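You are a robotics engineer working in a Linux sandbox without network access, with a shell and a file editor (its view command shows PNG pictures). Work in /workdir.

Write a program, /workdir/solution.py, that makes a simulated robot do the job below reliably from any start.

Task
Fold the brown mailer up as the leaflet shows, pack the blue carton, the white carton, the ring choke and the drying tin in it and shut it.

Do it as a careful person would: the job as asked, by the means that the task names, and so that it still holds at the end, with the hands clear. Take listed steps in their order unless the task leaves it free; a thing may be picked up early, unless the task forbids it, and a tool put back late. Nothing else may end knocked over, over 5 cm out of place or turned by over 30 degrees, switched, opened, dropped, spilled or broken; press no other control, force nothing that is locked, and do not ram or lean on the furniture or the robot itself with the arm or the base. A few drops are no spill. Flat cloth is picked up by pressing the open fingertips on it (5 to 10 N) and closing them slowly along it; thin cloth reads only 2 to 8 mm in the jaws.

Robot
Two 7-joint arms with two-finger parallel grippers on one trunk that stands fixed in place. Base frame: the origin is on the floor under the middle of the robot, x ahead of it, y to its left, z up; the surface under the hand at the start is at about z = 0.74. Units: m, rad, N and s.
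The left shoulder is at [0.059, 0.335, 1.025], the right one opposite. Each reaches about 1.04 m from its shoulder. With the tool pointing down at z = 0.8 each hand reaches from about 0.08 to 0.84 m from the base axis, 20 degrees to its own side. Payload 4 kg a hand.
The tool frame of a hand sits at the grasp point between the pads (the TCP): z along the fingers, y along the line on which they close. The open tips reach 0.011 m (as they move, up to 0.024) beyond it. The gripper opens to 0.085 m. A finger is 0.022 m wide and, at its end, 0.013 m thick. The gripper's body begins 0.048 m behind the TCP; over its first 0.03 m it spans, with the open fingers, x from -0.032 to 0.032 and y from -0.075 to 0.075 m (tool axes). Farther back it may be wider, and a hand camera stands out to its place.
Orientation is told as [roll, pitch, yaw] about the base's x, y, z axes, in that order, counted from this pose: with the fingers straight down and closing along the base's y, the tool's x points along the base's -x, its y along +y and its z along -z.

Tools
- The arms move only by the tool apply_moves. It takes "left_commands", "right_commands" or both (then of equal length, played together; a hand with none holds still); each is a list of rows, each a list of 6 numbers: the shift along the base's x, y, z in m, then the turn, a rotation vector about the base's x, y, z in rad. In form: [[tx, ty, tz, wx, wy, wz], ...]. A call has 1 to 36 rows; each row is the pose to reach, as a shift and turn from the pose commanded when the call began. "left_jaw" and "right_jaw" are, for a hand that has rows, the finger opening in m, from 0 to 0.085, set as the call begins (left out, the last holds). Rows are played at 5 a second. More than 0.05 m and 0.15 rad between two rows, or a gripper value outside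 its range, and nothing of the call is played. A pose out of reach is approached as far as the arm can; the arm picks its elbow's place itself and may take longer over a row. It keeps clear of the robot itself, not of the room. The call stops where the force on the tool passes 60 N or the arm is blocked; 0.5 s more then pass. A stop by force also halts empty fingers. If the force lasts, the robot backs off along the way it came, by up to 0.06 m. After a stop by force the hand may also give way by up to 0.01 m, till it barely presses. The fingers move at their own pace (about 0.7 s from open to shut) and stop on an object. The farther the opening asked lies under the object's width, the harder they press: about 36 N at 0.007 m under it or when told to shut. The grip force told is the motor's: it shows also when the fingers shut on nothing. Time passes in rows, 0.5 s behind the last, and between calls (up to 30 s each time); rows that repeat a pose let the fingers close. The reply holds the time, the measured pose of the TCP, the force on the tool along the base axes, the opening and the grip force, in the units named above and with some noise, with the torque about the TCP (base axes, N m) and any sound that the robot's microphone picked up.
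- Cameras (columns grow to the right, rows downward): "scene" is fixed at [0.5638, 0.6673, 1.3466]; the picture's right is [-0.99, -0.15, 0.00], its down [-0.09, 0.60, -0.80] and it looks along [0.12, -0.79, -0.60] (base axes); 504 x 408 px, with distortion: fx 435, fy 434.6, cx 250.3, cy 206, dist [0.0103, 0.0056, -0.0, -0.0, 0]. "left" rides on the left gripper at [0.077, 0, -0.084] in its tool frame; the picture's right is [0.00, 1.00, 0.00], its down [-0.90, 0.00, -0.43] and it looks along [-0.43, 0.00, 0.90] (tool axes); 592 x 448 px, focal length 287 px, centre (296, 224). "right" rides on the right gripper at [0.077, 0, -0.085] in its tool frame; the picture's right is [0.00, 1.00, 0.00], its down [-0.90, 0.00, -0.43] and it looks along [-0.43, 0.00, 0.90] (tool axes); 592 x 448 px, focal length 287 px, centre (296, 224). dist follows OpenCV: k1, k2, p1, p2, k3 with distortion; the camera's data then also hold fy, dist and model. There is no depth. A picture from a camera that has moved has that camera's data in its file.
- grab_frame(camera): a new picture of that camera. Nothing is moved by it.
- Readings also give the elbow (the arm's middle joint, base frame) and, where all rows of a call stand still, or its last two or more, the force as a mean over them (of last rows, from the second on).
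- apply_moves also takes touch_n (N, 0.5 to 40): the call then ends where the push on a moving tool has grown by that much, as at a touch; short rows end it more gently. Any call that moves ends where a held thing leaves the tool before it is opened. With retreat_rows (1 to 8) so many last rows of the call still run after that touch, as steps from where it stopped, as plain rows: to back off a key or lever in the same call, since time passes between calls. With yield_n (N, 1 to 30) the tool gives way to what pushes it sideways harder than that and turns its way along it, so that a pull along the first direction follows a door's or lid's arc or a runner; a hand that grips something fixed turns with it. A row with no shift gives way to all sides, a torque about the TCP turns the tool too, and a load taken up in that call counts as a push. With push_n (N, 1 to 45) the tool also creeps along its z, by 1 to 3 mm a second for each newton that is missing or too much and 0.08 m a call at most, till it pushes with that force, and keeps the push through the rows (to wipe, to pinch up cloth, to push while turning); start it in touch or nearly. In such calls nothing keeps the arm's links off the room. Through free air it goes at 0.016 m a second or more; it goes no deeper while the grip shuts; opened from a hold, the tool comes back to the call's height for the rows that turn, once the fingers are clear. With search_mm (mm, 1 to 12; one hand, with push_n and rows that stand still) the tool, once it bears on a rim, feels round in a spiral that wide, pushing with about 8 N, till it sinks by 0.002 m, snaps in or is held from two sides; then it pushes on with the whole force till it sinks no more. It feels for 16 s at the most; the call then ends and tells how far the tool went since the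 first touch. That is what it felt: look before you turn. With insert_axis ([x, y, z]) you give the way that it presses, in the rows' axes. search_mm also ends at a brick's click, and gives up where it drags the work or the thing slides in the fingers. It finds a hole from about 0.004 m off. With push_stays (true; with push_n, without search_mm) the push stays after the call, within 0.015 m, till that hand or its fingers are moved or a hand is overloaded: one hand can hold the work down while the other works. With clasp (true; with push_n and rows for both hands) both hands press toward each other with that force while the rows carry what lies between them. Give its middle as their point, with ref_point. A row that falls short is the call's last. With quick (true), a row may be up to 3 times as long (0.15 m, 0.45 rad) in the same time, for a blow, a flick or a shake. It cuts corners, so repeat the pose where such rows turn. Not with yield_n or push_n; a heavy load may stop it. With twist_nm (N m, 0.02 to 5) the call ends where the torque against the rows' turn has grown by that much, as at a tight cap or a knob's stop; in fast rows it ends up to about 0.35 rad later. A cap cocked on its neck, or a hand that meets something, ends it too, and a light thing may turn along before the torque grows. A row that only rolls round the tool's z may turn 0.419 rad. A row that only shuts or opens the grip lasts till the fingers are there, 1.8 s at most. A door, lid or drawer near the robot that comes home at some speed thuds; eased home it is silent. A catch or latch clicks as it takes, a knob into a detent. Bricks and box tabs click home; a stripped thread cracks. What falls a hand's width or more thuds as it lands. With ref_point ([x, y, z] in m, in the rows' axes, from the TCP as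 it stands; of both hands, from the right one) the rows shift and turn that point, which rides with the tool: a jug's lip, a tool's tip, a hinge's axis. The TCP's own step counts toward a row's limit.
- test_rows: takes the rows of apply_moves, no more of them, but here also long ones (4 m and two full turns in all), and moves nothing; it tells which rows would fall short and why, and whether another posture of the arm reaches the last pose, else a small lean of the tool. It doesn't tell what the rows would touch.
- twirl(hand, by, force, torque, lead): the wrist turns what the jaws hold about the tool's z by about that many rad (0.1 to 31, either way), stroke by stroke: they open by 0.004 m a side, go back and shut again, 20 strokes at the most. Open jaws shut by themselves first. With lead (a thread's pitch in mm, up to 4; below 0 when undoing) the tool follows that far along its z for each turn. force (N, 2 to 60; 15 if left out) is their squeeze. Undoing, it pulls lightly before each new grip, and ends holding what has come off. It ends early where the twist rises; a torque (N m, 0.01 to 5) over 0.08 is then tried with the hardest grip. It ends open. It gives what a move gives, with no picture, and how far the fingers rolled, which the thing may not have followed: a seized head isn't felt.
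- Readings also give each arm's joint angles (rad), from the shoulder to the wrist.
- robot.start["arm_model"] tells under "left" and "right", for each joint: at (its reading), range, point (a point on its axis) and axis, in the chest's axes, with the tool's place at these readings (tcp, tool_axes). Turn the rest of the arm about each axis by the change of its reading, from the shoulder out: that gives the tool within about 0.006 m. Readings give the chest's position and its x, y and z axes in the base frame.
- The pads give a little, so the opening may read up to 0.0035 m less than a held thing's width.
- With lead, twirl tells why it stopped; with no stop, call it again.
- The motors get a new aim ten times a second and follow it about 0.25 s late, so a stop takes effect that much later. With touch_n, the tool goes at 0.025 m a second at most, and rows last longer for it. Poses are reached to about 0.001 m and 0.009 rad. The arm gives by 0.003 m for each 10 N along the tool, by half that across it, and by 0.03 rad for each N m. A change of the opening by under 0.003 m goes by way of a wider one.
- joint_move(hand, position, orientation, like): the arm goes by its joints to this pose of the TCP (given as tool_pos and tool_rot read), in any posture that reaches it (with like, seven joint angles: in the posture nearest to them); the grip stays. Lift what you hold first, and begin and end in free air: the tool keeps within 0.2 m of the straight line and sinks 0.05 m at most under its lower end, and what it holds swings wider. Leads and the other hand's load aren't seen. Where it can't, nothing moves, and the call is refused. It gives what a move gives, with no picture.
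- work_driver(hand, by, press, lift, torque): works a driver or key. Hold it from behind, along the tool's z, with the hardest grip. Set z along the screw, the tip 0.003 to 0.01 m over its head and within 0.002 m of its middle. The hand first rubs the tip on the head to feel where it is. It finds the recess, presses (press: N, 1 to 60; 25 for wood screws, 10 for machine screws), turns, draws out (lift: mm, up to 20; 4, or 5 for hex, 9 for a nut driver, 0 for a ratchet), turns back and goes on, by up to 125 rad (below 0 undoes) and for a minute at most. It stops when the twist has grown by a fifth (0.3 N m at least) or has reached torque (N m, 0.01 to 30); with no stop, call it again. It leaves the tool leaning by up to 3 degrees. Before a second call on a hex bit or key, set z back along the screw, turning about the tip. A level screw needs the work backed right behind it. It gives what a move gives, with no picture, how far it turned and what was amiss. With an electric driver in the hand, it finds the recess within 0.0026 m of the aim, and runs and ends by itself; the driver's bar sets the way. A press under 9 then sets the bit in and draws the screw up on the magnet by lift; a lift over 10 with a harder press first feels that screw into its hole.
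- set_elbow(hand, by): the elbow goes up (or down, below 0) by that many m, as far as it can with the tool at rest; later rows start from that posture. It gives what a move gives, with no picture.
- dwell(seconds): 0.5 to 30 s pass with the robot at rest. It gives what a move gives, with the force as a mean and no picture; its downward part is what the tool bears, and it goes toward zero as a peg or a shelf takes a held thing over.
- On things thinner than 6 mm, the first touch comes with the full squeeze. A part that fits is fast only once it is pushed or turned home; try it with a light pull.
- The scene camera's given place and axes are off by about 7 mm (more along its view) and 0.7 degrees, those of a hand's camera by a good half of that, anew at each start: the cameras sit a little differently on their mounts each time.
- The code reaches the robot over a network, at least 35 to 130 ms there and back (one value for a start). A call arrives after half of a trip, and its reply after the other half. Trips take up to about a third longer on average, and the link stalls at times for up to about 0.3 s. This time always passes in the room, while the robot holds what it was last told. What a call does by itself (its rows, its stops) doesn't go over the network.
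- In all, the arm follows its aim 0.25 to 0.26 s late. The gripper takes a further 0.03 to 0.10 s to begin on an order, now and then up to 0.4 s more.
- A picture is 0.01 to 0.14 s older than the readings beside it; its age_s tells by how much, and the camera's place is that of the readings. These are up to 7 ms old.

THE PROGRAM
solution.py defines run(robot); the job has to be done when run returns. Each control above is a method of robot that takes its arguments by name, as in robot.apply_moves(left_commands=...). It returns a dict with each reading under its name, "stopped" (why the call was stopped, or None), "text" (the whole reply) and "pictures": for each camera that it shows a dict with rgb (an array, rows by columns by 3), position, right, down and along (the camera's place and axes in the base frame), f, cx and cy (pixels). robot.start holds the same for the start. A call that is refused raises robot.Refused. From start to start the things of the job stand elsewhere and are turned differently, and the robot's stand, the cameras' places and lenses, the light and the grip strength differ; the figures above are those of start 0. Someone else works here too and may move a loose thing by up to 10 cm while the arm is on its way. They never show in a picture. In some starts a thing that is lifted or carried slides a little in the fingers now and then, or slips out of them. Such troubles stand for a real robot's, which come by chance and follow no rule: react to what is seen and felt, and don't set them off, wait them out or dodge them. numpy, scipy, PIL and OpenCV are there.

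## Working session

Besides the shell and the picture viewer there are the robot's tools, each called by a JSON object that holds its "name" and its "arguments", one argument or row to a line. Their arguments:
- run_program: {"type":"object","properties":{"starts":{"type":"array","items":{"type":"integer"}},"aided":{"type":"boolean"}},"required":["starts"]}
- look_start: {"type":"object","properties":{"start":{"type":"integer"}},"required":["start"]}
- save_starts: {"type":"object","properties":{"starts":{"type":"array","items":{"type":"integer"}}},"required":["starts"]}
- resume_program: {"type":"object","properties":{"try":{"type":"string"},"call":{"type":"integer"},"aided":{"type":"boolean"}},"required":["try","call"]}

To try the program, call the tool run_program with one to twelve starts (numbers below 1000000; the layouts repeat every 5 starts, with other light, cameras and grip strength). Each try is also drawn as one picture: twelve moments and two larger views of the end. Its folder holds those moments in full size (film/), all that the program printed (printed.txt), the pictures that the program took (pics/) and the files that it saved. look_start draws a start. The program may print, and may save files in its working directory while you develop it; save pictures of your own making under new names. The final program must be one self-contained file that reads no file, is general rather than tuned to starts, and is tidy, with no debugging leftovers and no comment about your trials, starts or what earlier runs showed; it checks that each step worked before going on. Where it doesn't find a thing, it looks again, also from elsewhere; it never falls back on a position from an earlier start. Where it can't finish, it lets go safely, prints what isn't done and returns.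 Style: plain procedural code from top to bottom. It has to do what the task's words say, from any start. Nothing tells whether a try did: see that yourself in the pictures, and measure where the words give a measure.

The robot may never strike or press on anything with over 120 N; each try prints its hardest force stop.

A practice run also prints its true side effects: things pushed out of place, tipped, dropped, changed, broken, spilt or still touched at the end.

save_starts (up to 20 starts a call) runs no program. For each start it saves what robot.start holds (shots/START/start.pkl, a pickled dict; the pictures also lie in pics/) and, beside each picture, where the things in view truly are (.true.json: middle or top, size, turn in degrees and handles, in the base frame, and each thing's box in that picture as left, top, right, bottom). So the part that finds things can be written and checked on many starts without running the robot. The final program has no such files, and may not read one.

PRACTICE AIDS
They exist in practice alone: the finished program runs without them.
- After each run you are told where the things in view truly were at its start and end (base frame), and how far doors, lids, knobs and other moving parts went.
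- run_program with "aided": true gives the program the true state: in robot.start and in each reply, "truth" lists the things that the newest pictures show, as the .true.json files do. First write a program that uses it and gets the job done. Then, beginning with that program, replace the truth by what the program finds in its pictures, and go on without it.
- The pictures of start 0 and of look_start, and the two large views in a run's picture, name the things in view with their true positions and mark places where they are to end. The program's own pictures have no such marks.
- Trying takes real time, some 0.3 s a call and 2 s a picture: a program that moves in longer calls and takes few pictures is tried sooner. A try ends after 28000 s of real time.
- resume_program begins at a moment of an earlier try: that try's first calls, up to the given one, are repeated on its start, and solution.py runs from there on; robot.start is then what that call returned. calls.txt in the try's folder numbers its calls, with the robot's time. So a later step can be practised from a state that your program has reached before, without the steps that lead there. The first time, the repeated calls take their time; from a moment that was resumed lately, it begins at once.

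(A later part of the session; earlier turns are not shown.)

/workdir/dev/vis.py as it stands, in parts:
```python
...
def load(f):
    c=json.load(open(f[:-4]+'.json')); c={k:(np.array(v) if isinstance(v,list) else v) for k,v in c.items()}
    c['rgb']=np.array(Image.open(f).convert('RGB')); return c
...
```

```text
truly, at the start (base frame, m): brown mailer middle [0.608, 0.033, 0.741], turned -82.0 degrees; blue carton middle [0.525, -0.219, 0.751], turned -78.0 degrees; brown mailer inside top [0.612, 0.033, 0.743], turned -82.0 degrees; white carton middle [0.835, 0.248, 0.751], turned -58.0 degrees; ring choke middle [0.612, 0.37, 0.75], turned -106.0 degrees; drying tin middle [0.772, -0.23, 0.75], turned -68.0 degrees; brown mailer right front ear middle [0.538, -0.099, 0.741], turned to -0.0 degrees (shut 90.0, open 0.0); brown mailer right inner wall middle [0.634, -0.157, 0.741], turned to 0.0 degrees (shut 90.0, open 0.0); brown mailer right wall top middle [0.629, -0.126, 0.741], turned to 0.0 degrees (shut 90.0, open 0.0); brown mailer right outer wall middle [0.625, -0.094, 0.741], turned to -0.0 degrees (shut 90.0, open 0.0); brown mailer left front ear middle [0.505, 0.141, 0.741], turned to -0.0 degrees (shut 90.0, open 0.0); brown mailer front wall middle [0.521, 0.021, 0.741], turned to 0.0 degrees (shut 90.0, open 0.0); brown mailer right back ear middle [0.71, -0.076, 0.741], turned to 0.0 degrees (shut 90.0, open 0.0); brown mailer left wall top middle [0.586, 0.191, 0.741], turned to 0.0 degrees (shut 90.0, open 0.0); brown mailer left outer wall middle [0.59, 0.159, 0.741], turned to -0.0 degrees (shut 90.0, open 0.0); brown mailer left inner wall middle [0.582, 0.222, 0.741], turned to 0.0 degrees (shut 90.0, open 0.0)
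truly, at the end (base frame, m): brown mailer right wall top middle [0.559, -0.09, 0.799], turned to 92.7 degrees (shut 90.0, open 0.0); brown mailer left wall top middle [0.553, 0.101, 0.799], turned to 93.1 degrees (shut 90.0, open 0.0); brown mailer right outer wall middle [0.56, -0.093, 0.771], turned to 89.5 degrees (shut 90.0, open 0.0); brown mailer left outer wall middle [0.553, 0.104, 0.771], turned to 89.5 degrees (shut 90.0, open 0.0); brown mailer right lid wing middle [0.559, -0.082, 0.776], turned to 88.9 degrees (shut 90.0, open 0.0); brown mailer right inner wall middle [0.559, -0.086, 0.771], turned to 86.6 degrees (shut 90.0, open 0.0); brown mailer left lid wing middle [0.553, 0.093, 0.776], turned to 88.9 degrees (shut 90.0, open 0.0); brown mailer left inner wall middle [0.553, 0.097, 0.771], turned to 86.1 degrees (shut 90.0, open 0.0); brown mailer lid middle [0.556, 0.006, 0.797], turned to 91.0 degrees (shut 90.0, open 0.0); brown mailer back wall middle [0.614, 0.008, 0.771], turned to 91.3 degrees (shut 90.0, open 0.0); brown mailer tuck flap middle [0.5, 0.004, 0.769], turned to 88.5 degrees (shut 90.0, open 0.0); brown mailer front wall middle [0.496, 0.003, 0.77], turned to 86.9 degrees (shut 90.0, open 0.0)
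truly, parts that move: brown mailer right front ear turns from 90 (shut) to 0 (open) degrees: -0 at the start, -0 to 155.7 on the way, 89.5 at the end; brown mailer right inner wall turns from 90 (shut) to 0 (open) degrees: 0 at the start, 0 to 108.4 on the way, 86.6 at the end; brown mailer right wall top turns from 90 (shut) to 0 (open) degrees: 0 at the start, -0.1 to 99.1 on the way, 92.7 at the end; brown mailer right outer wall turns from 90 (shut) to 0 (open) degrees: -0 at the start, -0 to 90.5 on the way, 89.5 at the end; brown mailer left front ear turns from 90 (shut) to 0 (open) degrees: -0 at the start, -0 to 156.7 on the way, 89.5 at the end; brown mailer front wall turns from 90 (shut) to 0 (open) degrees: 0 at the start, -3.6 to 122.2 on the way, 86.9 at the end; brown mailer right back ear turns from 90 (shut) to 0 (open) degrees: 0 at the start, -1.1 to 154.6 on the way, 89.5 at the end; brown mailer left wall top turns from 90 (shut) to 0 (open) degrees: 0 at the start, 0 to 98.4 on the way, 93.1 at the end
The mailer is folded, packed and shut.

start 30079: the program ran to its end; ended at 835 s after 371 calls; force stops 0; side effects: none; picture: runs/057_start30079/film.png
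truly, at the start (base frame, m): brown mailer middle [0.623, -0.051, 0.741], turned -75.0 degrees; blue carton middle [0.657, -0.328, 0.751], turned -86.0 degrees; brown mailer inside top [0.627, -0.05, 0.743], turned -75.0 degrees; white carton middle [0.665, 0.294, 0.751], turned -85.0 degrees; ring choke middle [0.595, 0.332, 0.75], turned -82.0 degrees; drying tin middle [0.754, -0.322, 0.75], turned -123.0 degrees; brown mailer left inner wall middle [0.572, 0.134, 0.741], turned to 0.0 degrees (shut 90.0, open 0.0); brown mailer left wall top middle [0.58, 0.103, 0.741], turned to 0.0 degrees (shut 90.0, open 0.0); brown mailer left outer wall middle [0.589, 0.072, 0.741], turned to -0.0 degrees (shut 90.0, open 0.0); brown mailer left front ear middle [0.507, 0.043, 0.741], turned to -0.0 degrees (shut 90.0, open 0.0); brown mailer left back ear middle [0.674, 0.089, 0.741], turned to 0.0 degrees (shut 90.0, open 0.0); brown mailer front wall middle [0.538, -0.074, 0.741], turned to 0.0 degrees (shut 90.0, open 0.0); brown mailer left lid wing middle [0.763, 0.1, 0.741], turned to 0.0 degrees (shut 90.0, open 0.0); brown mailer back wall middle [0.708, -0.027, 0.741], turned to -0.0 degrees (shut 90.0, open 0.0); brown mailer lid middle [0.791, -0.004, 0.741], turned to -0.0 degrees (shut 90.0, open 0.0)
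truly, at the end (base frame, m): brown mailer left wall top middle [0.555, 0.086, 0.799], turned to 92.4 degrees (shut 90.0, open 0.0); brown mailer right wall top middle [0.553, -0.105, 0.799], turned to 92.3 degrees (shut 90.0, open 0.0); brown mailer left outer wall middle [0.555, 0.089, 0.771], turned to 89.5 degrees (shut 90.0, open 0.0); brown mailer left lid wing middle [0.555, 0.078, 0.777], turned to 88.9 degrees (shut 90.0, open 0.0); brown mailer right outer wall middle [0.553, -0.108, 0.771], turned to 89.5 degrees (shut 90.0, open 0.0); brown mailer left inner wall middle [0.555, 0.082, 0.771], turned to 86.9 degrees (shut 90.0, open 0.0); brown mailer right lid wing middle [0.552, -0.097, 0.777], turned to 88.9 degrees (shut 90.0, open 0.0); brown mailer lid middle [0.554, -0.01, 0.798], turned to 89.9 degrees (shut 90.0, open 0.0); brown mailer back wall middle [0.612, -0.01, 0.771], turned to 91.3 degrees (shut 90.0, open 0.0); brown mailer tuck flap middle [0.498, -0.009, 0.771], turned to 89.5 degrees (shut 90.0, open 0.0); brown mailer front wall middle [0.494, -0.009, 0.77], turned to 87.4 degrees (shut 90.0, open 0.0)
truly, parts that move: brown mailer left inner wall turns from 90 (shut) to 0 (open) degrees: 0 at the start, 0 to 109.7 on the way, 86.9 at the end; brown mailer left wall top turns from 90 (shut) to 0 (open) degrees: 0 at the start, -0.1 to 99 on the way, 92.4 at the end; brown mailer left outer wall turns from 90 (shut) to 0 (open) degrees: -0 at the start, -0.1 to 90.5 on the way, 89.5 at the end; brown mailer left front ear turns from 90 (shut) to 0 (open) degrees: -0 at the start, -0 to 158.9 on the way, 89.5 at the end; brown mailer left back ear turns from 90 (shut) to 0 (open) degrees: 0 at the start, -2.6 to 152.9 on the way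, 89.5 at the end; brown mailer front wall turns from 90 (shut) to 0 (open) degrees: 0 at the start, -3.6 to 124 on the way, 87.4 at the end; brown mailer left lid wing turns from 90 (shut) to 0 (open) degrees: 0 at the start, 0 to 154.5 on the way, 88.9 at the end; brown mailer back wall turns from 90 (shut) to 0 (open) degrees: -0 at the start, -0.7 to 135.7 on the way, 91.3 at the end
Trying to pack the ring choke: the ring choke slipped out of the fingers.
The mailer is folded, packed and shut.

start 31080: the program ran to its end; ended at 962 s after 432 calls; force stops 0; side effects: none; picture: runs/057_start31080/film.png
truly, at the start (base frame, m): brown mailer middle [0.61, -0.042, 0.741], turned -94.0 degrees; blue carton middle [0.639, -0.344, 0.751], turned -59.0 degrees; brown mailer inside top [0.614, -0.042, 0.743], turned -94.0 degrees; white carton middle [0.701, 0.284, 0.751], turned -94.0 degrees; ring choke middle [0.54, 0.217, 0.75], turned -106.0 degrees; drying tin middle [0.724, -0.274, 0.75], turned -81.0 degrees; brown mailer right front ear middle [0.514, -0.156, 0.741], turned to -0.0 degrees (shut 90.0, open 0.0); brown mailer right inner wall middle [0.596, -0.233, 0.741], turned to 0.0 degrees (shut 90.0, open 0.0); brown mailer right wall top middle [0.598, -0.201, 0.741], turned to 0.0 degrees (shut 90.0, open 0.0); brown mailer right outer wall middle [0.6, -0.169, 0.741], turned to -0.0 degrees (shut 90.0, open 0.0); brown mailer left front ear middle [0.532, 0.085, 0.741], turned to -0.0 degrees (shut 90.0, open 0.0); brown mailer left inner wall middle [0.624, 0.149, 0.741], turned to 0.0 degrees (shut 90.0, open 0.0); brown mailer left wall top middle [0.621, 0.118, 0.741], turned to 0.0 degrees (shut 90.0, open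 0.0); brown mailer left outer wall middle [0.619, 0.085, 0.741], turned to -0.0 degrees (shut 90.0, open 0.0); brown mailer front wall middle [0.522, -0.035, 0.741], turned to 0.0 degrees (shut 90.0, open 0.0); brown mailer right back ear middle [0.687, -0.169, 0.741], turned to 0.0 degrees (shut 90.0, open 0.0)
truly, at the end (base frame, m): brown mailer left wall top middle [0.563, 0.093, 0.799], turned to 93.4 degrees (shut 90.0, open 0.0); brown mailer right wall top middle [0.56, -0.098, 0.799], turned to 93.3 degrees (shut 90.0, open 0.0); brown mailer left outer wall middle [0.563, 0.096, 0.771], turned to 89.5 degrees (shut 90.0, open 0.0); brown mailer right outer wall middle [0.56, -0.101, 0.771], turned to 89.5 degrees (shut 90.0, open 0.0); brown mailer left lid wing middle [0.563, 0.085, 0.776], turned to 88.9 degrees (shut 90.0, open 0.0); brown mailer left inner wall middle [0.563, 0.089, 0.771], turned to 85.9 degrees (shut 90.0, open 0.0); brown mailer right lid wing middle [0.56, -0.09, 0.776], turned to 89.1 degrees (shut 90.0, open 0.0); brown mailer right inner wall middle [0.56, -0.094, 0.771], turned to 86.0 degrees (shut 90.0, open 0.0); brown mailer lid middle [0.562, -0.002, 0.797], turned to 91.0 degrees (shut 90.0, open 0.0); brown mailer back wall middle [0.62, -0.003, 0.771], turned to 91.3 degrees (shut 90.0, open 0.0); brown mailer tuck flap middle [0.505, -0.002, 0.769], turned to 88.5 degrees (shut 90.0, open 0.0); brown mailer front wall middle [0.501, -0.002, 0.77], turned to 87.1 degrees (shut 90.0, open 0.0)
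truly, parts that move: brown mailer right front ear turns from 90 (shut) to 0 (open) degrees: -0 at the start, -0 to 157.5 on the way, 89.5 at the end; brown mailer right inner wall turns from 90 (shut) to 0 (open) degrees: 0 at the start, -0.1 to 108.5 on the way, 86 at the end; brown mailer right wall top turns from 90 (shut) to 0 (open) degrees: 0 at the start, 0 to 99.2 on the way, 93.3 at the end; brown mailer right outer wall turns from 90 (shut) to 0 (open) degrees: -0 at the start, -0 to 90.5 on the way, 89.5 at the end; brown mailer left front ear turns from 90 (shut) to 0 (open) degrees: -0 at the start, -0 to 159.2 on the way, 89.5 at the end; brown mailer left inner wall turns from 90 (shut) to 0 (open) degrees: 0 at the start, 0 to 106.9 on the way, 85.9 at the end; brown mailer left wall top turns from 90 (shut) to 0 (open) degrees: 0 at the start, -0.1 to 99 on the way, 93.4 at the end; brown mailer left outer wall turns from 90 (shut) to 0 (open) degrees: -0 at the start, -0.1 to 90.5 on the way, 89.5 at the end
Trying to pack the blue carton: the blue carton slipped out of the fingers.
Trying to pack the white carton: the white carton slipped out of the fingers.
Trying to pack the ring choke: the fingers missed the ring choke.
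The mailer is folded, packed and shut.

start 32081: the program ran to its end; ended at 849 s after 379 calls; force stops 0; side effects: none; picture: runs/057_start32081/film.png
truly, at the start (base frame, m): brown mailer middle [0.608, -0.044, 0.741], turned -81.0 degrees; blue carton middle [0.581, -0.362, 0.751], turned -110.0 degrees; brown mailer inside top [0.612, -0.043, 0.743], turned -81.0 degrees; white carton middle [0.77, 0.188, 0.751], turned -76.0 degrees; ring choke middle [0.559, 0.285, 0.75], turned -83.0 degrees; drying tin middle [0.793, -0.295, 0.75], turned -68.0 degrees; brown mailer left front ear middle [0.502, 0.061, 0.741], turned to -0.0 degrees (shut 90.0, open 0.0); brown mailer left inner wall middle [0.576, 0.145, 0.741], turned to 0.0 degrees (shut 90.0, open 0.0); brown mailer left wall top middle [0.582, 0.114, 0.741], turned to 0.0 degrees (shut 90.0, open 0.0); brown mailer left outer wall middle [0.587, 0.082, 0.741], turned to -0.0 degrees (shut 90.0, open 0.0); brown mailer right front ear middle [0.542, -0.178, 0.741], turned to -0.0 degrees (shut 90.0, open 0.0); brown mailer front wall middle [0.521, -0.058, 0.741], turned to 0.0 degrees (shut 90.0, open 0.0); brown mailer left back ear middle [0.673, 0.09, 0.741], turned to 0.0 degrees (shut 90.0, open 0.0); brown mailer right outer wall middle [0.629, -0.17, 0.741], turned to -0.0 degrees (shut 90.0, open 0.0); brown mailer right wall top middle [0.634, -0.202, 0.741], turned to 0.0 degrees (shut 90.0, open 0.0); brown mailer right inner wall middle [0.639, -0.233, 0.741], turned to 0.0 degrees (shut 90.0, open 0.0)
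truly, at the end (base frame, m): brown mailer left wall top middle [0.553, 0.091, 0.799], turned to 92.3 degrees (shut 90.0, open 0.0); brown mailer right wall top middle [0.553, -0.1, 0.799], turned to 92.6 degrees (shut 90.0, open 0.0); brown mailer left outer wall middle [0.553, 0.094, 0.771], turned to 89.5 degrees (shut 90.0, open 0.0); brown mailer right outer wall middle [0.553, -0.103, 0.771], turned to 89.5 degrees (shut 90.0, open 0.0); brown mailer left lid wing middle [0.553, 0.083, 0.776], turned to 88.9 degrees (shut 90.0, open 0.0); brown mailer left inner wall middle [0.553, 0.087, 0.771], turned to 87.0 degrees (shut 90.0, open 0.0); brown mailer right lid wing middle [0.553, -0.092, 0.776], turned to 88.9 degrees (shut 90.0, open 0.0); brown mailer lid middle [0.553, -0.005, 0.797], turned to 91.0 degrees (shut 90.0, open 0.0); brown mailer back wall middle [0.611, -0.004, 0.771], turned to 91.3 degrees (shut 90.0, open 0.0); brown mailer tuck flap middle [0.496, -0.005, 0.769], turned to 88.5 degrees (shut 90.0, open 0.0); brown mailer front wall middle [0.492, -0.005, 0.77], turned to 87.4 degrees (shut 90.0, open 0.0)
truly, parts that move: brown mailer left front ear turns from 90 (shut) to 0 (open) degrees: -0 at the start, -0 to 155 on the way, 89.5 at the end; brown mailer left inner wall turns from 90 (shut) to 0 (open) degrees: 0 at the start, 0 to 109.3 on the way, 87 at the end; brown mailer left wall top turns from 90 (shut) to 0 (open) degrees: 0 at the start, -0.2 to 99 on the way, 92.3 at the end; brown mailer left outer wall turns from 90 (shut) to 0 (open) degrees: -0 at the start, -0.1 to 90.5 on the way, 89.5 at the end; brown mailer right front ear turns from 90 (shut) to 0 (open) degrees: -0 at the start, -0 to 157.6 on the way,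 89.5 at the end; brown mailer front wall turns from 90 (shut) to 0 (open) degrees: 0 at the start, -4.3 to 122.5 on the way, 87.4 at the end; brown mailer left back ear turns from 90 (shut) to 0 (open) degrees: 0 at the start, -3.2 to 150.2 on the way, 89.5 at the end; brown mailer right outer wall turns from 90 (shut) to 0 (open) degrees: -0 at the start, -0 to 90.5 on the way, 89.5 at the end
The mailer is folded, packed and shut.

start 33082: the program ran to its end; ended at 873 s after 395 calls; force stops 0; side effects: none; picture: runs/057_start33082/film.png
truly, at the start (base frame, m): brown mailer middle [0.602, 0.003, 0.741], turned -96.0 degrees; blue carton middle [0.609, -0.319, 0.751], turned -85.0 degrees; brown mailer inside top [0.606, 0.002, 0.743], turned -96.0 degrees; white carton middle [0.649, 0.289, 0.751], turned -58.0 degrees; ring choke middle [0.727, 0.217, 0.75], turned -57.0 degrees; drying tin middle [0.731, -0.298, 0.75], turned -84.0 degrees; brown mailer left front ear middle [0.529, 0.133, 0.741], turned to -0.0 degrees (shut 90.0, open 0.0); brown mailer left inner wall middle [0.623, 0.193, 0.741], turned to 0.0 degrees (shut 90.0, open 0.0); brown mailer left wall top middle [0.62, 0.162, 0.741], turned to 0.0 degrees (shut 90.0, open 0.0); brown mailer left outer wall middle [0.616, 0.13, 0.741], turned to -0.0 degrees (shut 90.0, open 0.0); brown mailer right inner wall middle [0.581, -0.188, 0.741], turned to 0.0 degrees (shut 90.0, open 0.0); brown mailer right wall top middle [0.585, -0.156, 0.741], turned to 0.0 degrees (shut 90.0, open 0.0); brown mailer right front ear middle [0.503, -0.108, 0.741], turned to -0.0 degrees (shut 90.0, open 0.0); brown mailer right outer wall middle [0.588, -0.124, 0.741],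 turned to -0.0 degrees (shut 90.0, open 0.0); brown mailer front wall middle [0.515, 0.012, 0.741], turned to 0.0 degrees (shut 90.0, open 0.0); brown mailer left back ear middle [0.702, 0.114, 0.741], turned to 0.0 degrees (shut 90.0, open 0.0)
truly, at the end (base frame, m): brown mailer right wall top middle [0.551, -0.093, 0.799], turned to 92.1 degrees (shut 90.0, open 0.0); brown mailer left wall top middle [0.546, 0.098, 0.799], turned to 93.1 degrees (shut 90.0, open 0.0); brown mailer right outer wall middle [0.551, -0.096, 0.771], turned to 89.5 degrees (shut 90.0, open 0.0); brown mailer left outer wall middle [0.546, 0.101, 0.771], turned to 89.5 degrees (shut 90.0, open 0.0); brown mailer right lid wing middle [0.551, -0.085, 0.776], turned to 89.5 degrees (shut 90.0, open 0.0); brown mailer left lid wing middle [0.546, 0.09, 0.776], turned to 89.8 degrees (shut 90.0, open 0.0); brown mailer left inner wall middle [0.546, 0.094, 0.771], turned to 86.2 degrees (shut 90.0, open 0.0); brown mailer lid middle [0.549, 0.003, 0.797], turned to 91.0 degrees (shut 90.0, open 0.0); brown mailer back wall middle [0.607, 0.004, 0.771], turned to 91.3 degrees (shut 90.0, open 0.0); brown mailer tuck flap middle [0.492, 0.001, 0.769], turned to 88.6 degrees (shut 90.0, open 0.0); brown mailer front wall middle [0.488, 0.001, 0.77], turned to 87.7 degrees (shut 90.0, open 0.0)
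truly, parts that move: brown mailer left front ear turns from 90 (shut) to 0 (open) degrees: -0 at the start, -0 to 157.9 on the way, 89.5 at the end; brown mailer left inner wall turns from 90 (shut) to 0 (open) degrees: 0 at the start, 0 to 108.8 on the way, 86.2 at the end; brown mailer left wall top turns from 90 (shut) to 0 (open) degrees: 0 at the start, -0.1 to 98.8 on the way, 93.1 at the end; brown mailer left outer wall turns from 90 (shut) to 0 (open) degrees: -0 at the start, -0.1 to 90.5 on the way, 89.5 at the end; brown mailer right inner wall turns from 90 (shut) to 0 (open) degrees: 0 at the start, -0.1 to 109.3 on the way, 87.2 at the end; brown mailer right wall top turns from 90 (shut) to 0 (open) degrees: 0 at the start, -0.4 to 98.7 on the way, 92.1 at the end; brown mailer right front ear turns from 90 (shut) to 0 (open) degrees: -0 at the start, -0 to 158.4 on the way, 89.5 at the end; brown mailer right outer wall turns from 90 (shut) to 0 (open) degrees: -0 at the start, -0.1 to 90.5 on the way, 89.5 at the end
Trying to raise the right wall: the right outer wall stands at -6 degrees.
Trying to pack the blue carton: the fingers missed the blue carton.
The mailer is folded, packed and shut.

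start 34083: the program ran to its end; ended at 869 s after 369 calls; force stops 0; side effects: none; picture: runs/057_start34083/film.png
truly, at the start (base frame, m): brown mailer middle [0.608, 0.033, 0.741], turned -82.0 degrees; blue carton middle [0.525, -0.219, 0.751], turned -78.0 degrees; brown mailer inside top [0.612, 0.033, 0.743], turned -82.0 degrees; white carton middle [0.835, 0.248, 0.751], turned -58.0 degrees; ring choke middle [0.612, 0.37, 0.75], turned -106.0 degrees; drying tin middle [0.772, -0.23, 0.75], turned -68.0 degrees; brown mailer left inner wall middle [0.582, 0.222, 0.741], turned to 0.0 degrees (shut 90.0, open 0.0); brown mailer left front ear middle [0.505, 0.141, 0.741], turned to -0.0 degrees (shut 90.0, open 0.0); brown mailer left wall top middle [0.586, 0.191, 0.741], turned to 0.0 degrees (shut 90.0, open 0.0); brown mailer left outer wall middle [0.59, 0.159, 0.741], turned to -0.0 degrees (shut 90.0, open 0.0); brown mailer right front ear middle [0.538, -0.099, 0.741], turned to -0.0 degrees (shut 90.0, open 0.0); brown mailer left back ear middle [0.677, 0.164, 0.741], turned to 0.0 degrees (shut 90.0, open 0.0); brown mailer right wall top middle [0.629, -0.126, 0.741], turned to 0.0 degrees (shut 90.0, open 0.0); brown mailer right inner wall middle [0.634, -0.157, 0.741], turned to 0.0 degrees (shut 90.0, open 0.0); brown mailer front wall middle [0.521, 0.021, 0.741], turned to 0.0 degrees (shut 90.0, open 0.0); brown mailer right outer wall middle [0.625, -0.094, 0.741], turned to -0.0 degrees (shut 90.0, open 0.0)
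truly, at the end (base frame, m): brown mailer right wall top middle [0.55, -0.088, 0.799], turned to 92.9 degrees (shut 90.0, open 0.0); brown mailer left wall top middle [0.554, 0.102, 0.799], turned to 92.6 degrees (shut 90.0, open 0.0); brown mailer right outer wall middle [0.55, -0.091, 0.771], turned to 89.5 degrees (shut 90.0, open 0.0); brown mailer left outer wall middle [0.554, 0.106, 0.771], turned to 89.5 degrees (shut 90.0, open 0.0); brown mailer right lid wing middle [0.55, -0.08, 0.776], turned to 88.9 degrees (shut 90.0, open 0.0); brown mailer left lid wing middle [0.553, 0.094, 0.776], turned to 89.6 degrees (shut 90.0, open 0.0); brown mailer left inner wall middle [0.553, 0.099, 0.771], turned to 86.7 degrees (shut 90.0, open 0.0); brown mailer lid middle [0.552, 0.007, 0.797], turned to 91.0 degrees (shut 90.0, open 0.0); brown mailer back wall middle [0.61, 0.006, 0.771], turned to 91.3 degrees (shut 90.0, open 0.0); brown mailer tuck flap middle [0.495, 0.008, 0.769], turned to 88.5 degrees (shut 90.0, open 0.0); brown mailer front wall middle [0.491, 0.008, 0.77], turned to 87.3 degrees (shut 90.0, open 0.0)
truly, parts that move: brown mailer left inner wall turns from 90 (shut) to 0 (open) degrees: 0 at the start, 0 to 108.9 on the way, 86.7 at the end; brown mailer left front ear turns from 90 (shut) to 0 (open) degrees: -0 at the start, -0 to 158.6 on the way, 89.5 at the end; brown mailer left wall top turns from 90 (shut) to 0 (open) degrees: 0 at the start, -0.1 to 98.9 on the way, 92.6 at the end; brown mailer left outer wall turns from 90 (shut) to 0 (open) degrees: -0 at the start, -0.1 to 90.5 on the way, 89.5 at the end; brown mailer right front ear turns from 90 (shut) to 0 (open) degrees: -0 at the start, -0 to 161.9 on the way, 89.5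 at the end; brown mailer left back ear turns from 90 (shut) to 0 (open) degrees: 0 at the start, -3.5 to 152.5 on the way, 89.5 at the end; brown mailer right wall top turns from 90 (shut) to 0 (open) degrees: 0 at the start, -0.2 to 99 on the way, 92.9 at the end; brown mailer right inner wall turns from 90 (shut) to 0 (open) degrees: 0 at the start, 0 to 109.1 on the way, 86.4 at the end
The mailer is folded, packed and shut.
```

```bash
cd /workdir && cmp solution.py clean_057.py && echo same && wc solution.py && ls runs | grep '^057' && d=$(ls -d runs/057_start* | head -1) && ls $d && ls $d/pics | tail -30 && ls $d/film && cat dev/rec.py | head -60
```

```text
same
 1401  8748 64919 solution.py
057_start23072
057_start24073
057_start25074
057_start26075
057_start27076
057_start28077
057_start29078
057_start30079
057_start31080
057_start32081
057_start33082
057_start34083
calls.txt
film
film.png
pics
printed.txt
solution.py
304_right.json
304_right.png
306_left.json
306_left.png
316_left.json
316_left.png
319_left.json
319_left.png
320_right.json
320_right.png
322_right.json
322_right.png
332_right.json
332_right.png
335_left.json
335_left.png
336_right.json
336_right.png
352_left.json
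352_left.png
353_right.json
353_right.png
369_left.json
369_left.png
370_right.json
370_right.png
399_left.json
399_left.png
400_right.json
400_right.png
00_0s.png
01_36s.png
02_72s.png
03_110s.png
04_155s.png
05_198s.png
06_262s.png
07_330s.png
08_408s.png
09_509s.png
10_666s.png
11_785s.png
"""rec.py: views of a logged run with the state that the program had"""
from off import *
def entries(d):
    R=json.load(open(d+'/record.json')); fs=sorted(f for f in glob.glob(d+'/pics/*.png') if '000_' not in f and 'scene' not in f)
    assert len(fs)==len(R),(len(fs),len(R))
    return list(zip(R,fs))
def restore(e,f):
    reset()
    m.KNOWN.update({(eval(k) if k.startswith('(') else k):x for k,x in e['known'].items()})
    m.PLACES.update({k:tuple(p) for k,p in e['places'].items()}); m.PACKED.update({k:tuple(p) for k,p in e['packed'].items()})
    m.STATE['mat']={int(k):np.array(p) for k,p in e['mat'].items()}
    return view(f)
def crop(v,centre,half=60,zoom=3):
    u,w=np.int32(m.project(v,np.array([centre]))[0]); im=cv2.copyMakeBorder(v['rgb'],300,300,300,300,0)
    u=min(max(u,-200),790)+300; w=min(max(w,-200),640)+300
    return cv2.resize(im[w-half:w+half,u-half:u+half],None,fx=zoom,fy=zoom,interpolation=cv2.INTER_CUBIC)
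def sheet(ims,cols,out='/workdir/pics/a.png'):
    ims=list(ims)
    while len(ims)%cols: ims.append(ims[0]*0)
    cv2.imwrite(out,np.vstack([np.hstack(ims[i:i+cols]) for i in range(0,len(ims),cols)])[...,::-1])
```

```bash
cd /workdir && d=runs/057_start34083 && cat $d/printed.txt | tail -30 && sed -n '1,2000p' $d/calls.txt | cut -c1-110 | sed -n '225,300p' && ls $d/pics | grep png | tr '\n' ' ' && grep -n '^def ' solution.py | tail -50
```

```text
The mailer is folded, packed and shut.
225 534.5 s apply_moves
226 535.7 s apply_moves
227 541.5 s apply_moves
228 543.4 s apply_moves
229 544.8 s apply_moves
230 546.0 s apply_moves
231 547.3 s apply_moves
232 548.9 s apply_moves
233 551.0 s apply_moves
234 553.2 s apply_moves
235 554.5 s apply_moves
236 555.5 s apply_moves
237 561.3 s apply_moves
238 562.6 s apply_moves
239 562.7 s grab_frame
240 564.8 s apply_moves
241 568.7 s apply_moves
242 568.8 s grab_frame
243 569.0 s grab_frame
244 576.6 s apply_moves
245 576.7 s grab_frame
246 578.3 s apply_moves
247 580.8 s apply_moves
248 582.4 s apply_moves
249 585.1 s apply_moves
250 588.1 s apply_moves
251 589.6 s apply_moves
252 591.0 s apply_moves
253 598.9 s apply_moves
254 600.5 s apply_moves
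255 600.7 s grab_frame
256 602.2 s apply_moves
257 604.6 s apply_moves
258 606.3 s apply_moves
259 614.2 s apply_moves
260 618.4 s apply_moves
261 623.4 s apply_moves
262 625.0 s apply_moves
263 626.4 s apply_moves
264 632.3 s apply_moves
265 634.1 s apply_moves
266 635.6 s apply_moves
267 637.2 s apply_moves
268 639.2 s apply_moves
269 641.5 s apply_moves
270 642.7 s apply_moves
271 643.8 s apply_moves
272 649.6 s apply_moves
273 650.9 s apply_moves
274 651.0 s grab_frame
275 653.0 s apply_moves
276 657.1 s apply_moves
277 657.3 s grab_frame
278 657.4 s grab_frame
279 663.3 s apply_moves
280 663.5 s grab_frame
281 664.8 s apply_moves
282 667.2 s apply_moves
283 669.3 s apply_moves
284 673.7 s apply_moves
285 678.9 s apply_moves
286 680.3 s apply_moves
287 681.7 s apply_moves
288 683.0 s apply_moves
289 683.1 s grab_frame
290 685.2 s apply_moves
291 689.1 s apply_moves
292 689.2 s grab_frame
293 689.4 s grab_frame
294 696.5 s apply_moves
295 696.6 s grab_frame
296 698.0 s apply_moves
297 700.4 s apply_moves
298 702.3 s apply_moves
299 707.7 s apply_moves
300 712.9 s apply_moves
000_left.png 000_right.png 000_scene.png 004_left.png 005_right.png 011_left.png 012_right.png 015_left.png 016_right.png 021_right.png 039_left.png 040_right.png 048_left.png 049_right.png 071_left.png 072_right.png 093_left.png 094_right.png 118_left.png 119_right.png 145_left.png 146_right.png 164_left.png 165_right.png 174_right.png 203_left.png 204_right.png 220_left.png 221_right.png 255_left.png 256_right.png 258_right.png 279_right.png 283_left.png 284_right.png 286_left.png 297_left.png 317_left.png 320_left.png 321_right.png 323_left.png 333_left.png 336_left.png 337_right.png 339_right.png 349_right.png 352_left.png 353_right.png 369_left.png 370_right.png 386_left.png 387_right.png 416_left.png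 417_right.png 660:def view_into_box(side):
668:def find_items(names):
689:def slide_blank(blank, goal):
700:def align_blank():
713:def fold_back_wall():
744:def fold_front_wall():
778:def wall_grip(side, wall, v, height=24, out=25, opening=0):
783:def pinch_front_wall(blank, side, wall):
791:def fold_ear(blank, end, side, wall):
807:def fold_ears(side):
816:def hold_front_wall_upright(box, side):
821:def crease_side(side):
839:def ear_corner(wall):
844:def hold_walls_upright(box, side):
870:def roll_side(box, side, again):
896:def press_side(box, side):
910:def lock_side(side):
935:def release_front_wall(side):
951:def obstacles_around(name, place):
959:def clearance(pose, opening, obstacles):
972:def in_reach(side, pose):
980:def stands(name):
984:def choose_grip(name, place, leans, lengthwise=False):
1008:def holds(side, width):
1012:def pick(name, leans, lengthwise=False):
1051:def deliver(name, side, width, goal):
1071:def work_frame():
1075:def in_the_way(name, place):
1086:def can_be_packed(name, place):
1090:def free_place(name, side, grip, width):
1110:def letting_go(name, grip, lay_flat):
1119:def put_aside(name):
1131:def clear_space():
1137:def put_in_box(name):
1151:def hold_box(box, side, force):
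1162:def release_box(side):
1167:def push_aside(name, side):
1185:def pack_item(name):
1211:def lid_grip(side, along, v):
1216:def fold_wing(side):
1239:def crease_tuck(box, side):
1256:def close_lid(box, side):
1289:def shut_lid():
1300:def begin(robot):
1311:def survey():
1330:def look_around(expected):
1336:def let_go():
1348:def list_steps():
1365:def do_step(action, arguments, creases, again):
1383:def run(robot):
```

View /workdir/runs/057_start34083/film.png

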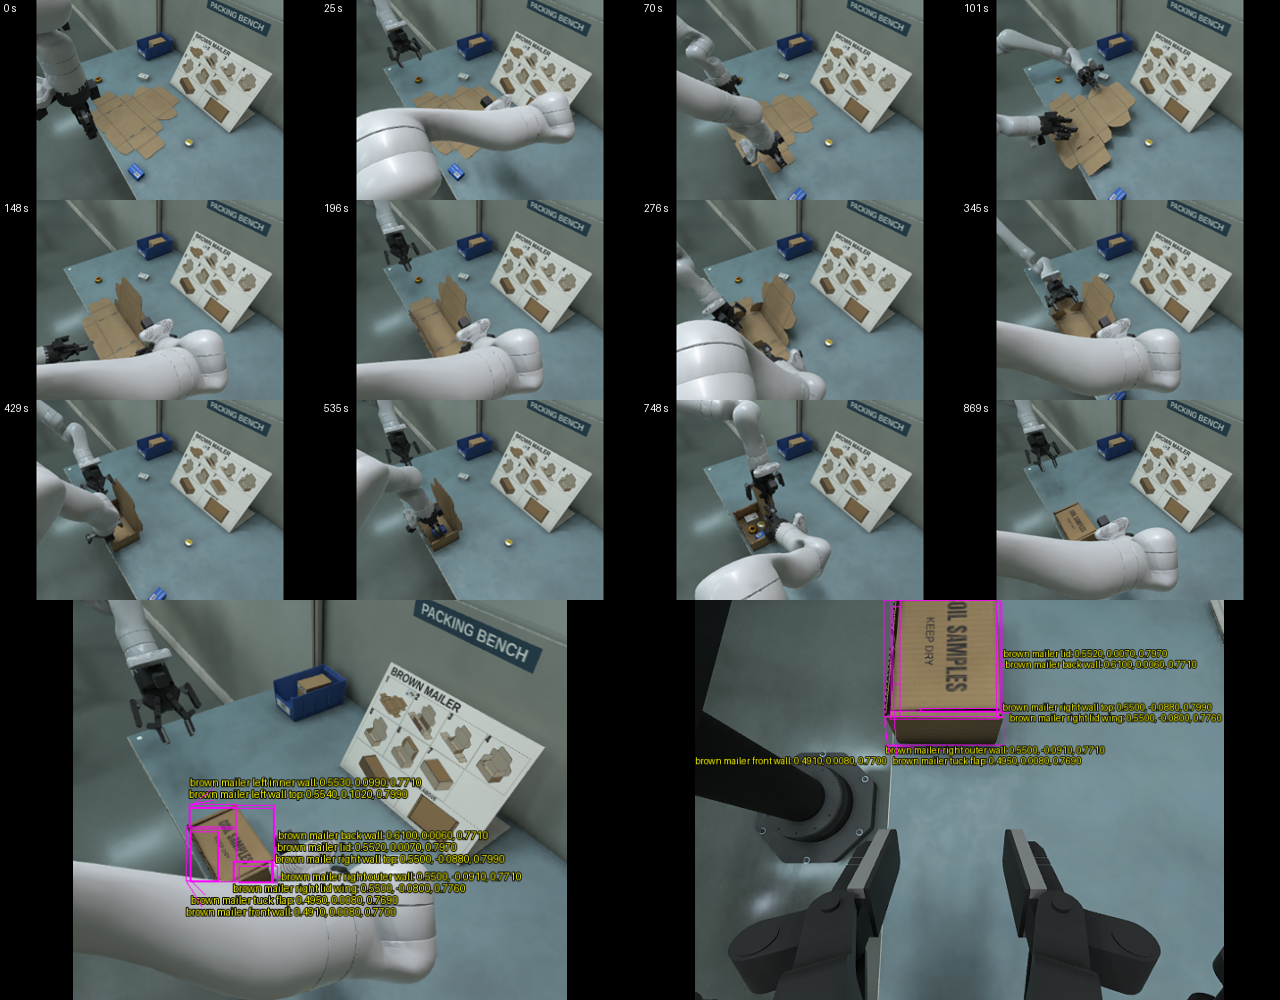

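```bash
cd /workdir && cat > /tmp/inbox.py <<'E'
import glob, json, cv2, numpy as np, os
def crop(f, centre=(0.55,0.005,0.76), half=85, size=250):
    j=json.load(open(f[:-4]+'.json')); im=cv2.imread(f)
    p=np.array(centre)-np.array(j['position'])
    z=p@np.array(j['along']); u=j['cx']+j['f']*(p@np.array(j['right']))/z; w=j['cy']+j['f']*(p@np.array(j['down']))/z
    half=int(j['f']*0.13/np.linalg.norm(p))
    im=cv2.copyMakeBorder(im,600,600,600,600,0); u=int(np.clip(u,-200,790))+600; w=int(np.clip(w,-200,640))+600
    c=cv2.resize(im[w-half:w+half,u-half:u+half],(size,size),interpolation=cv2.INTER_CUBIC)
    cv2.putText(c,f.split('/')[1][9:]+' '+os.path.basename(f)[:-4],(3,14),0,0.45,(0,255,255),1)
    return c
ds=sorted(glob.glob('runs/057_start*'))
for k in range(2):
    rows=[]
    for d in ds[6*k:6*k+6]:
        fs=sorted(f for f in glob.glob(d+'/pics/*.png') if 'scene' not in f)
        rows.append(np.hstack([crop(f) for f in fs[-8:-2]]))
    cv2.imwrite(f'pics/inbox{k}.png',np.vstack(rows))
E
cat runs/057_start34083/pics/352_left.json | head -c 600; python3 /tmp/inbox.py; for d in runs/057_start*; do echo "== $d"; cat $d/printed.txt; cmp $d/solution.py solution.py; done
```

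```text
{"position": [0.5602, 0.2604, 1.0468], "right": [-1.0, 0.0073, -0.0007], "down": [0.0073, 0.9677, -0.2519], "along": [-0.0012, -0.2519, -0.9677], "f": 287.1, "cx": 296.0, "cy": 224.0, "age_s": 0.078}== runs/057_start23072
The mailer is folded, packed and shut.
== runs/057_start24073
Trying to fold up the back wall: the fingers missed the blue carton.
The mailer is folded, packed and shut.
== runs/057_start25074
Trying to pack the white carton: the fingers missed the white carton.
The mailer is folded, packed and shut.
== runs/057_start26075
The mailer is folded, packed and shut.
== runs/057_start27076
The mailer is folded, packed and shut.
== runs/057_start28077
The mailer is folded, packed and shut.
== runs/057_start29078
The mailer is folded, packed and shut.
== runs/057_start30079
Trying to pack the ring choke: the ring choke slipped out of the fingers.
The mailer is folded, packed and shut.
== runs/057_start31080
Trying to pack the blue carton: the blue carton slipped out of the fingers.
Trying to pack the white carton: the white carton slipped out of the fingers.
Trying to pack the ring choke: the fingers missed the ring choke.
The mailer is folded, packed and shut.
== runs/057_start32081
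The mailer is folded, packed and shut.
== runs/057_start33082
Trying to raise the right wall: the right outer wall stands at -6 degrees.
Trying to pack the blue carton: the fingers missed the blue carton.
The mailer is folded, packed and shut.
== runs/057_start34083
The mailer is folded, packed and shut.
```

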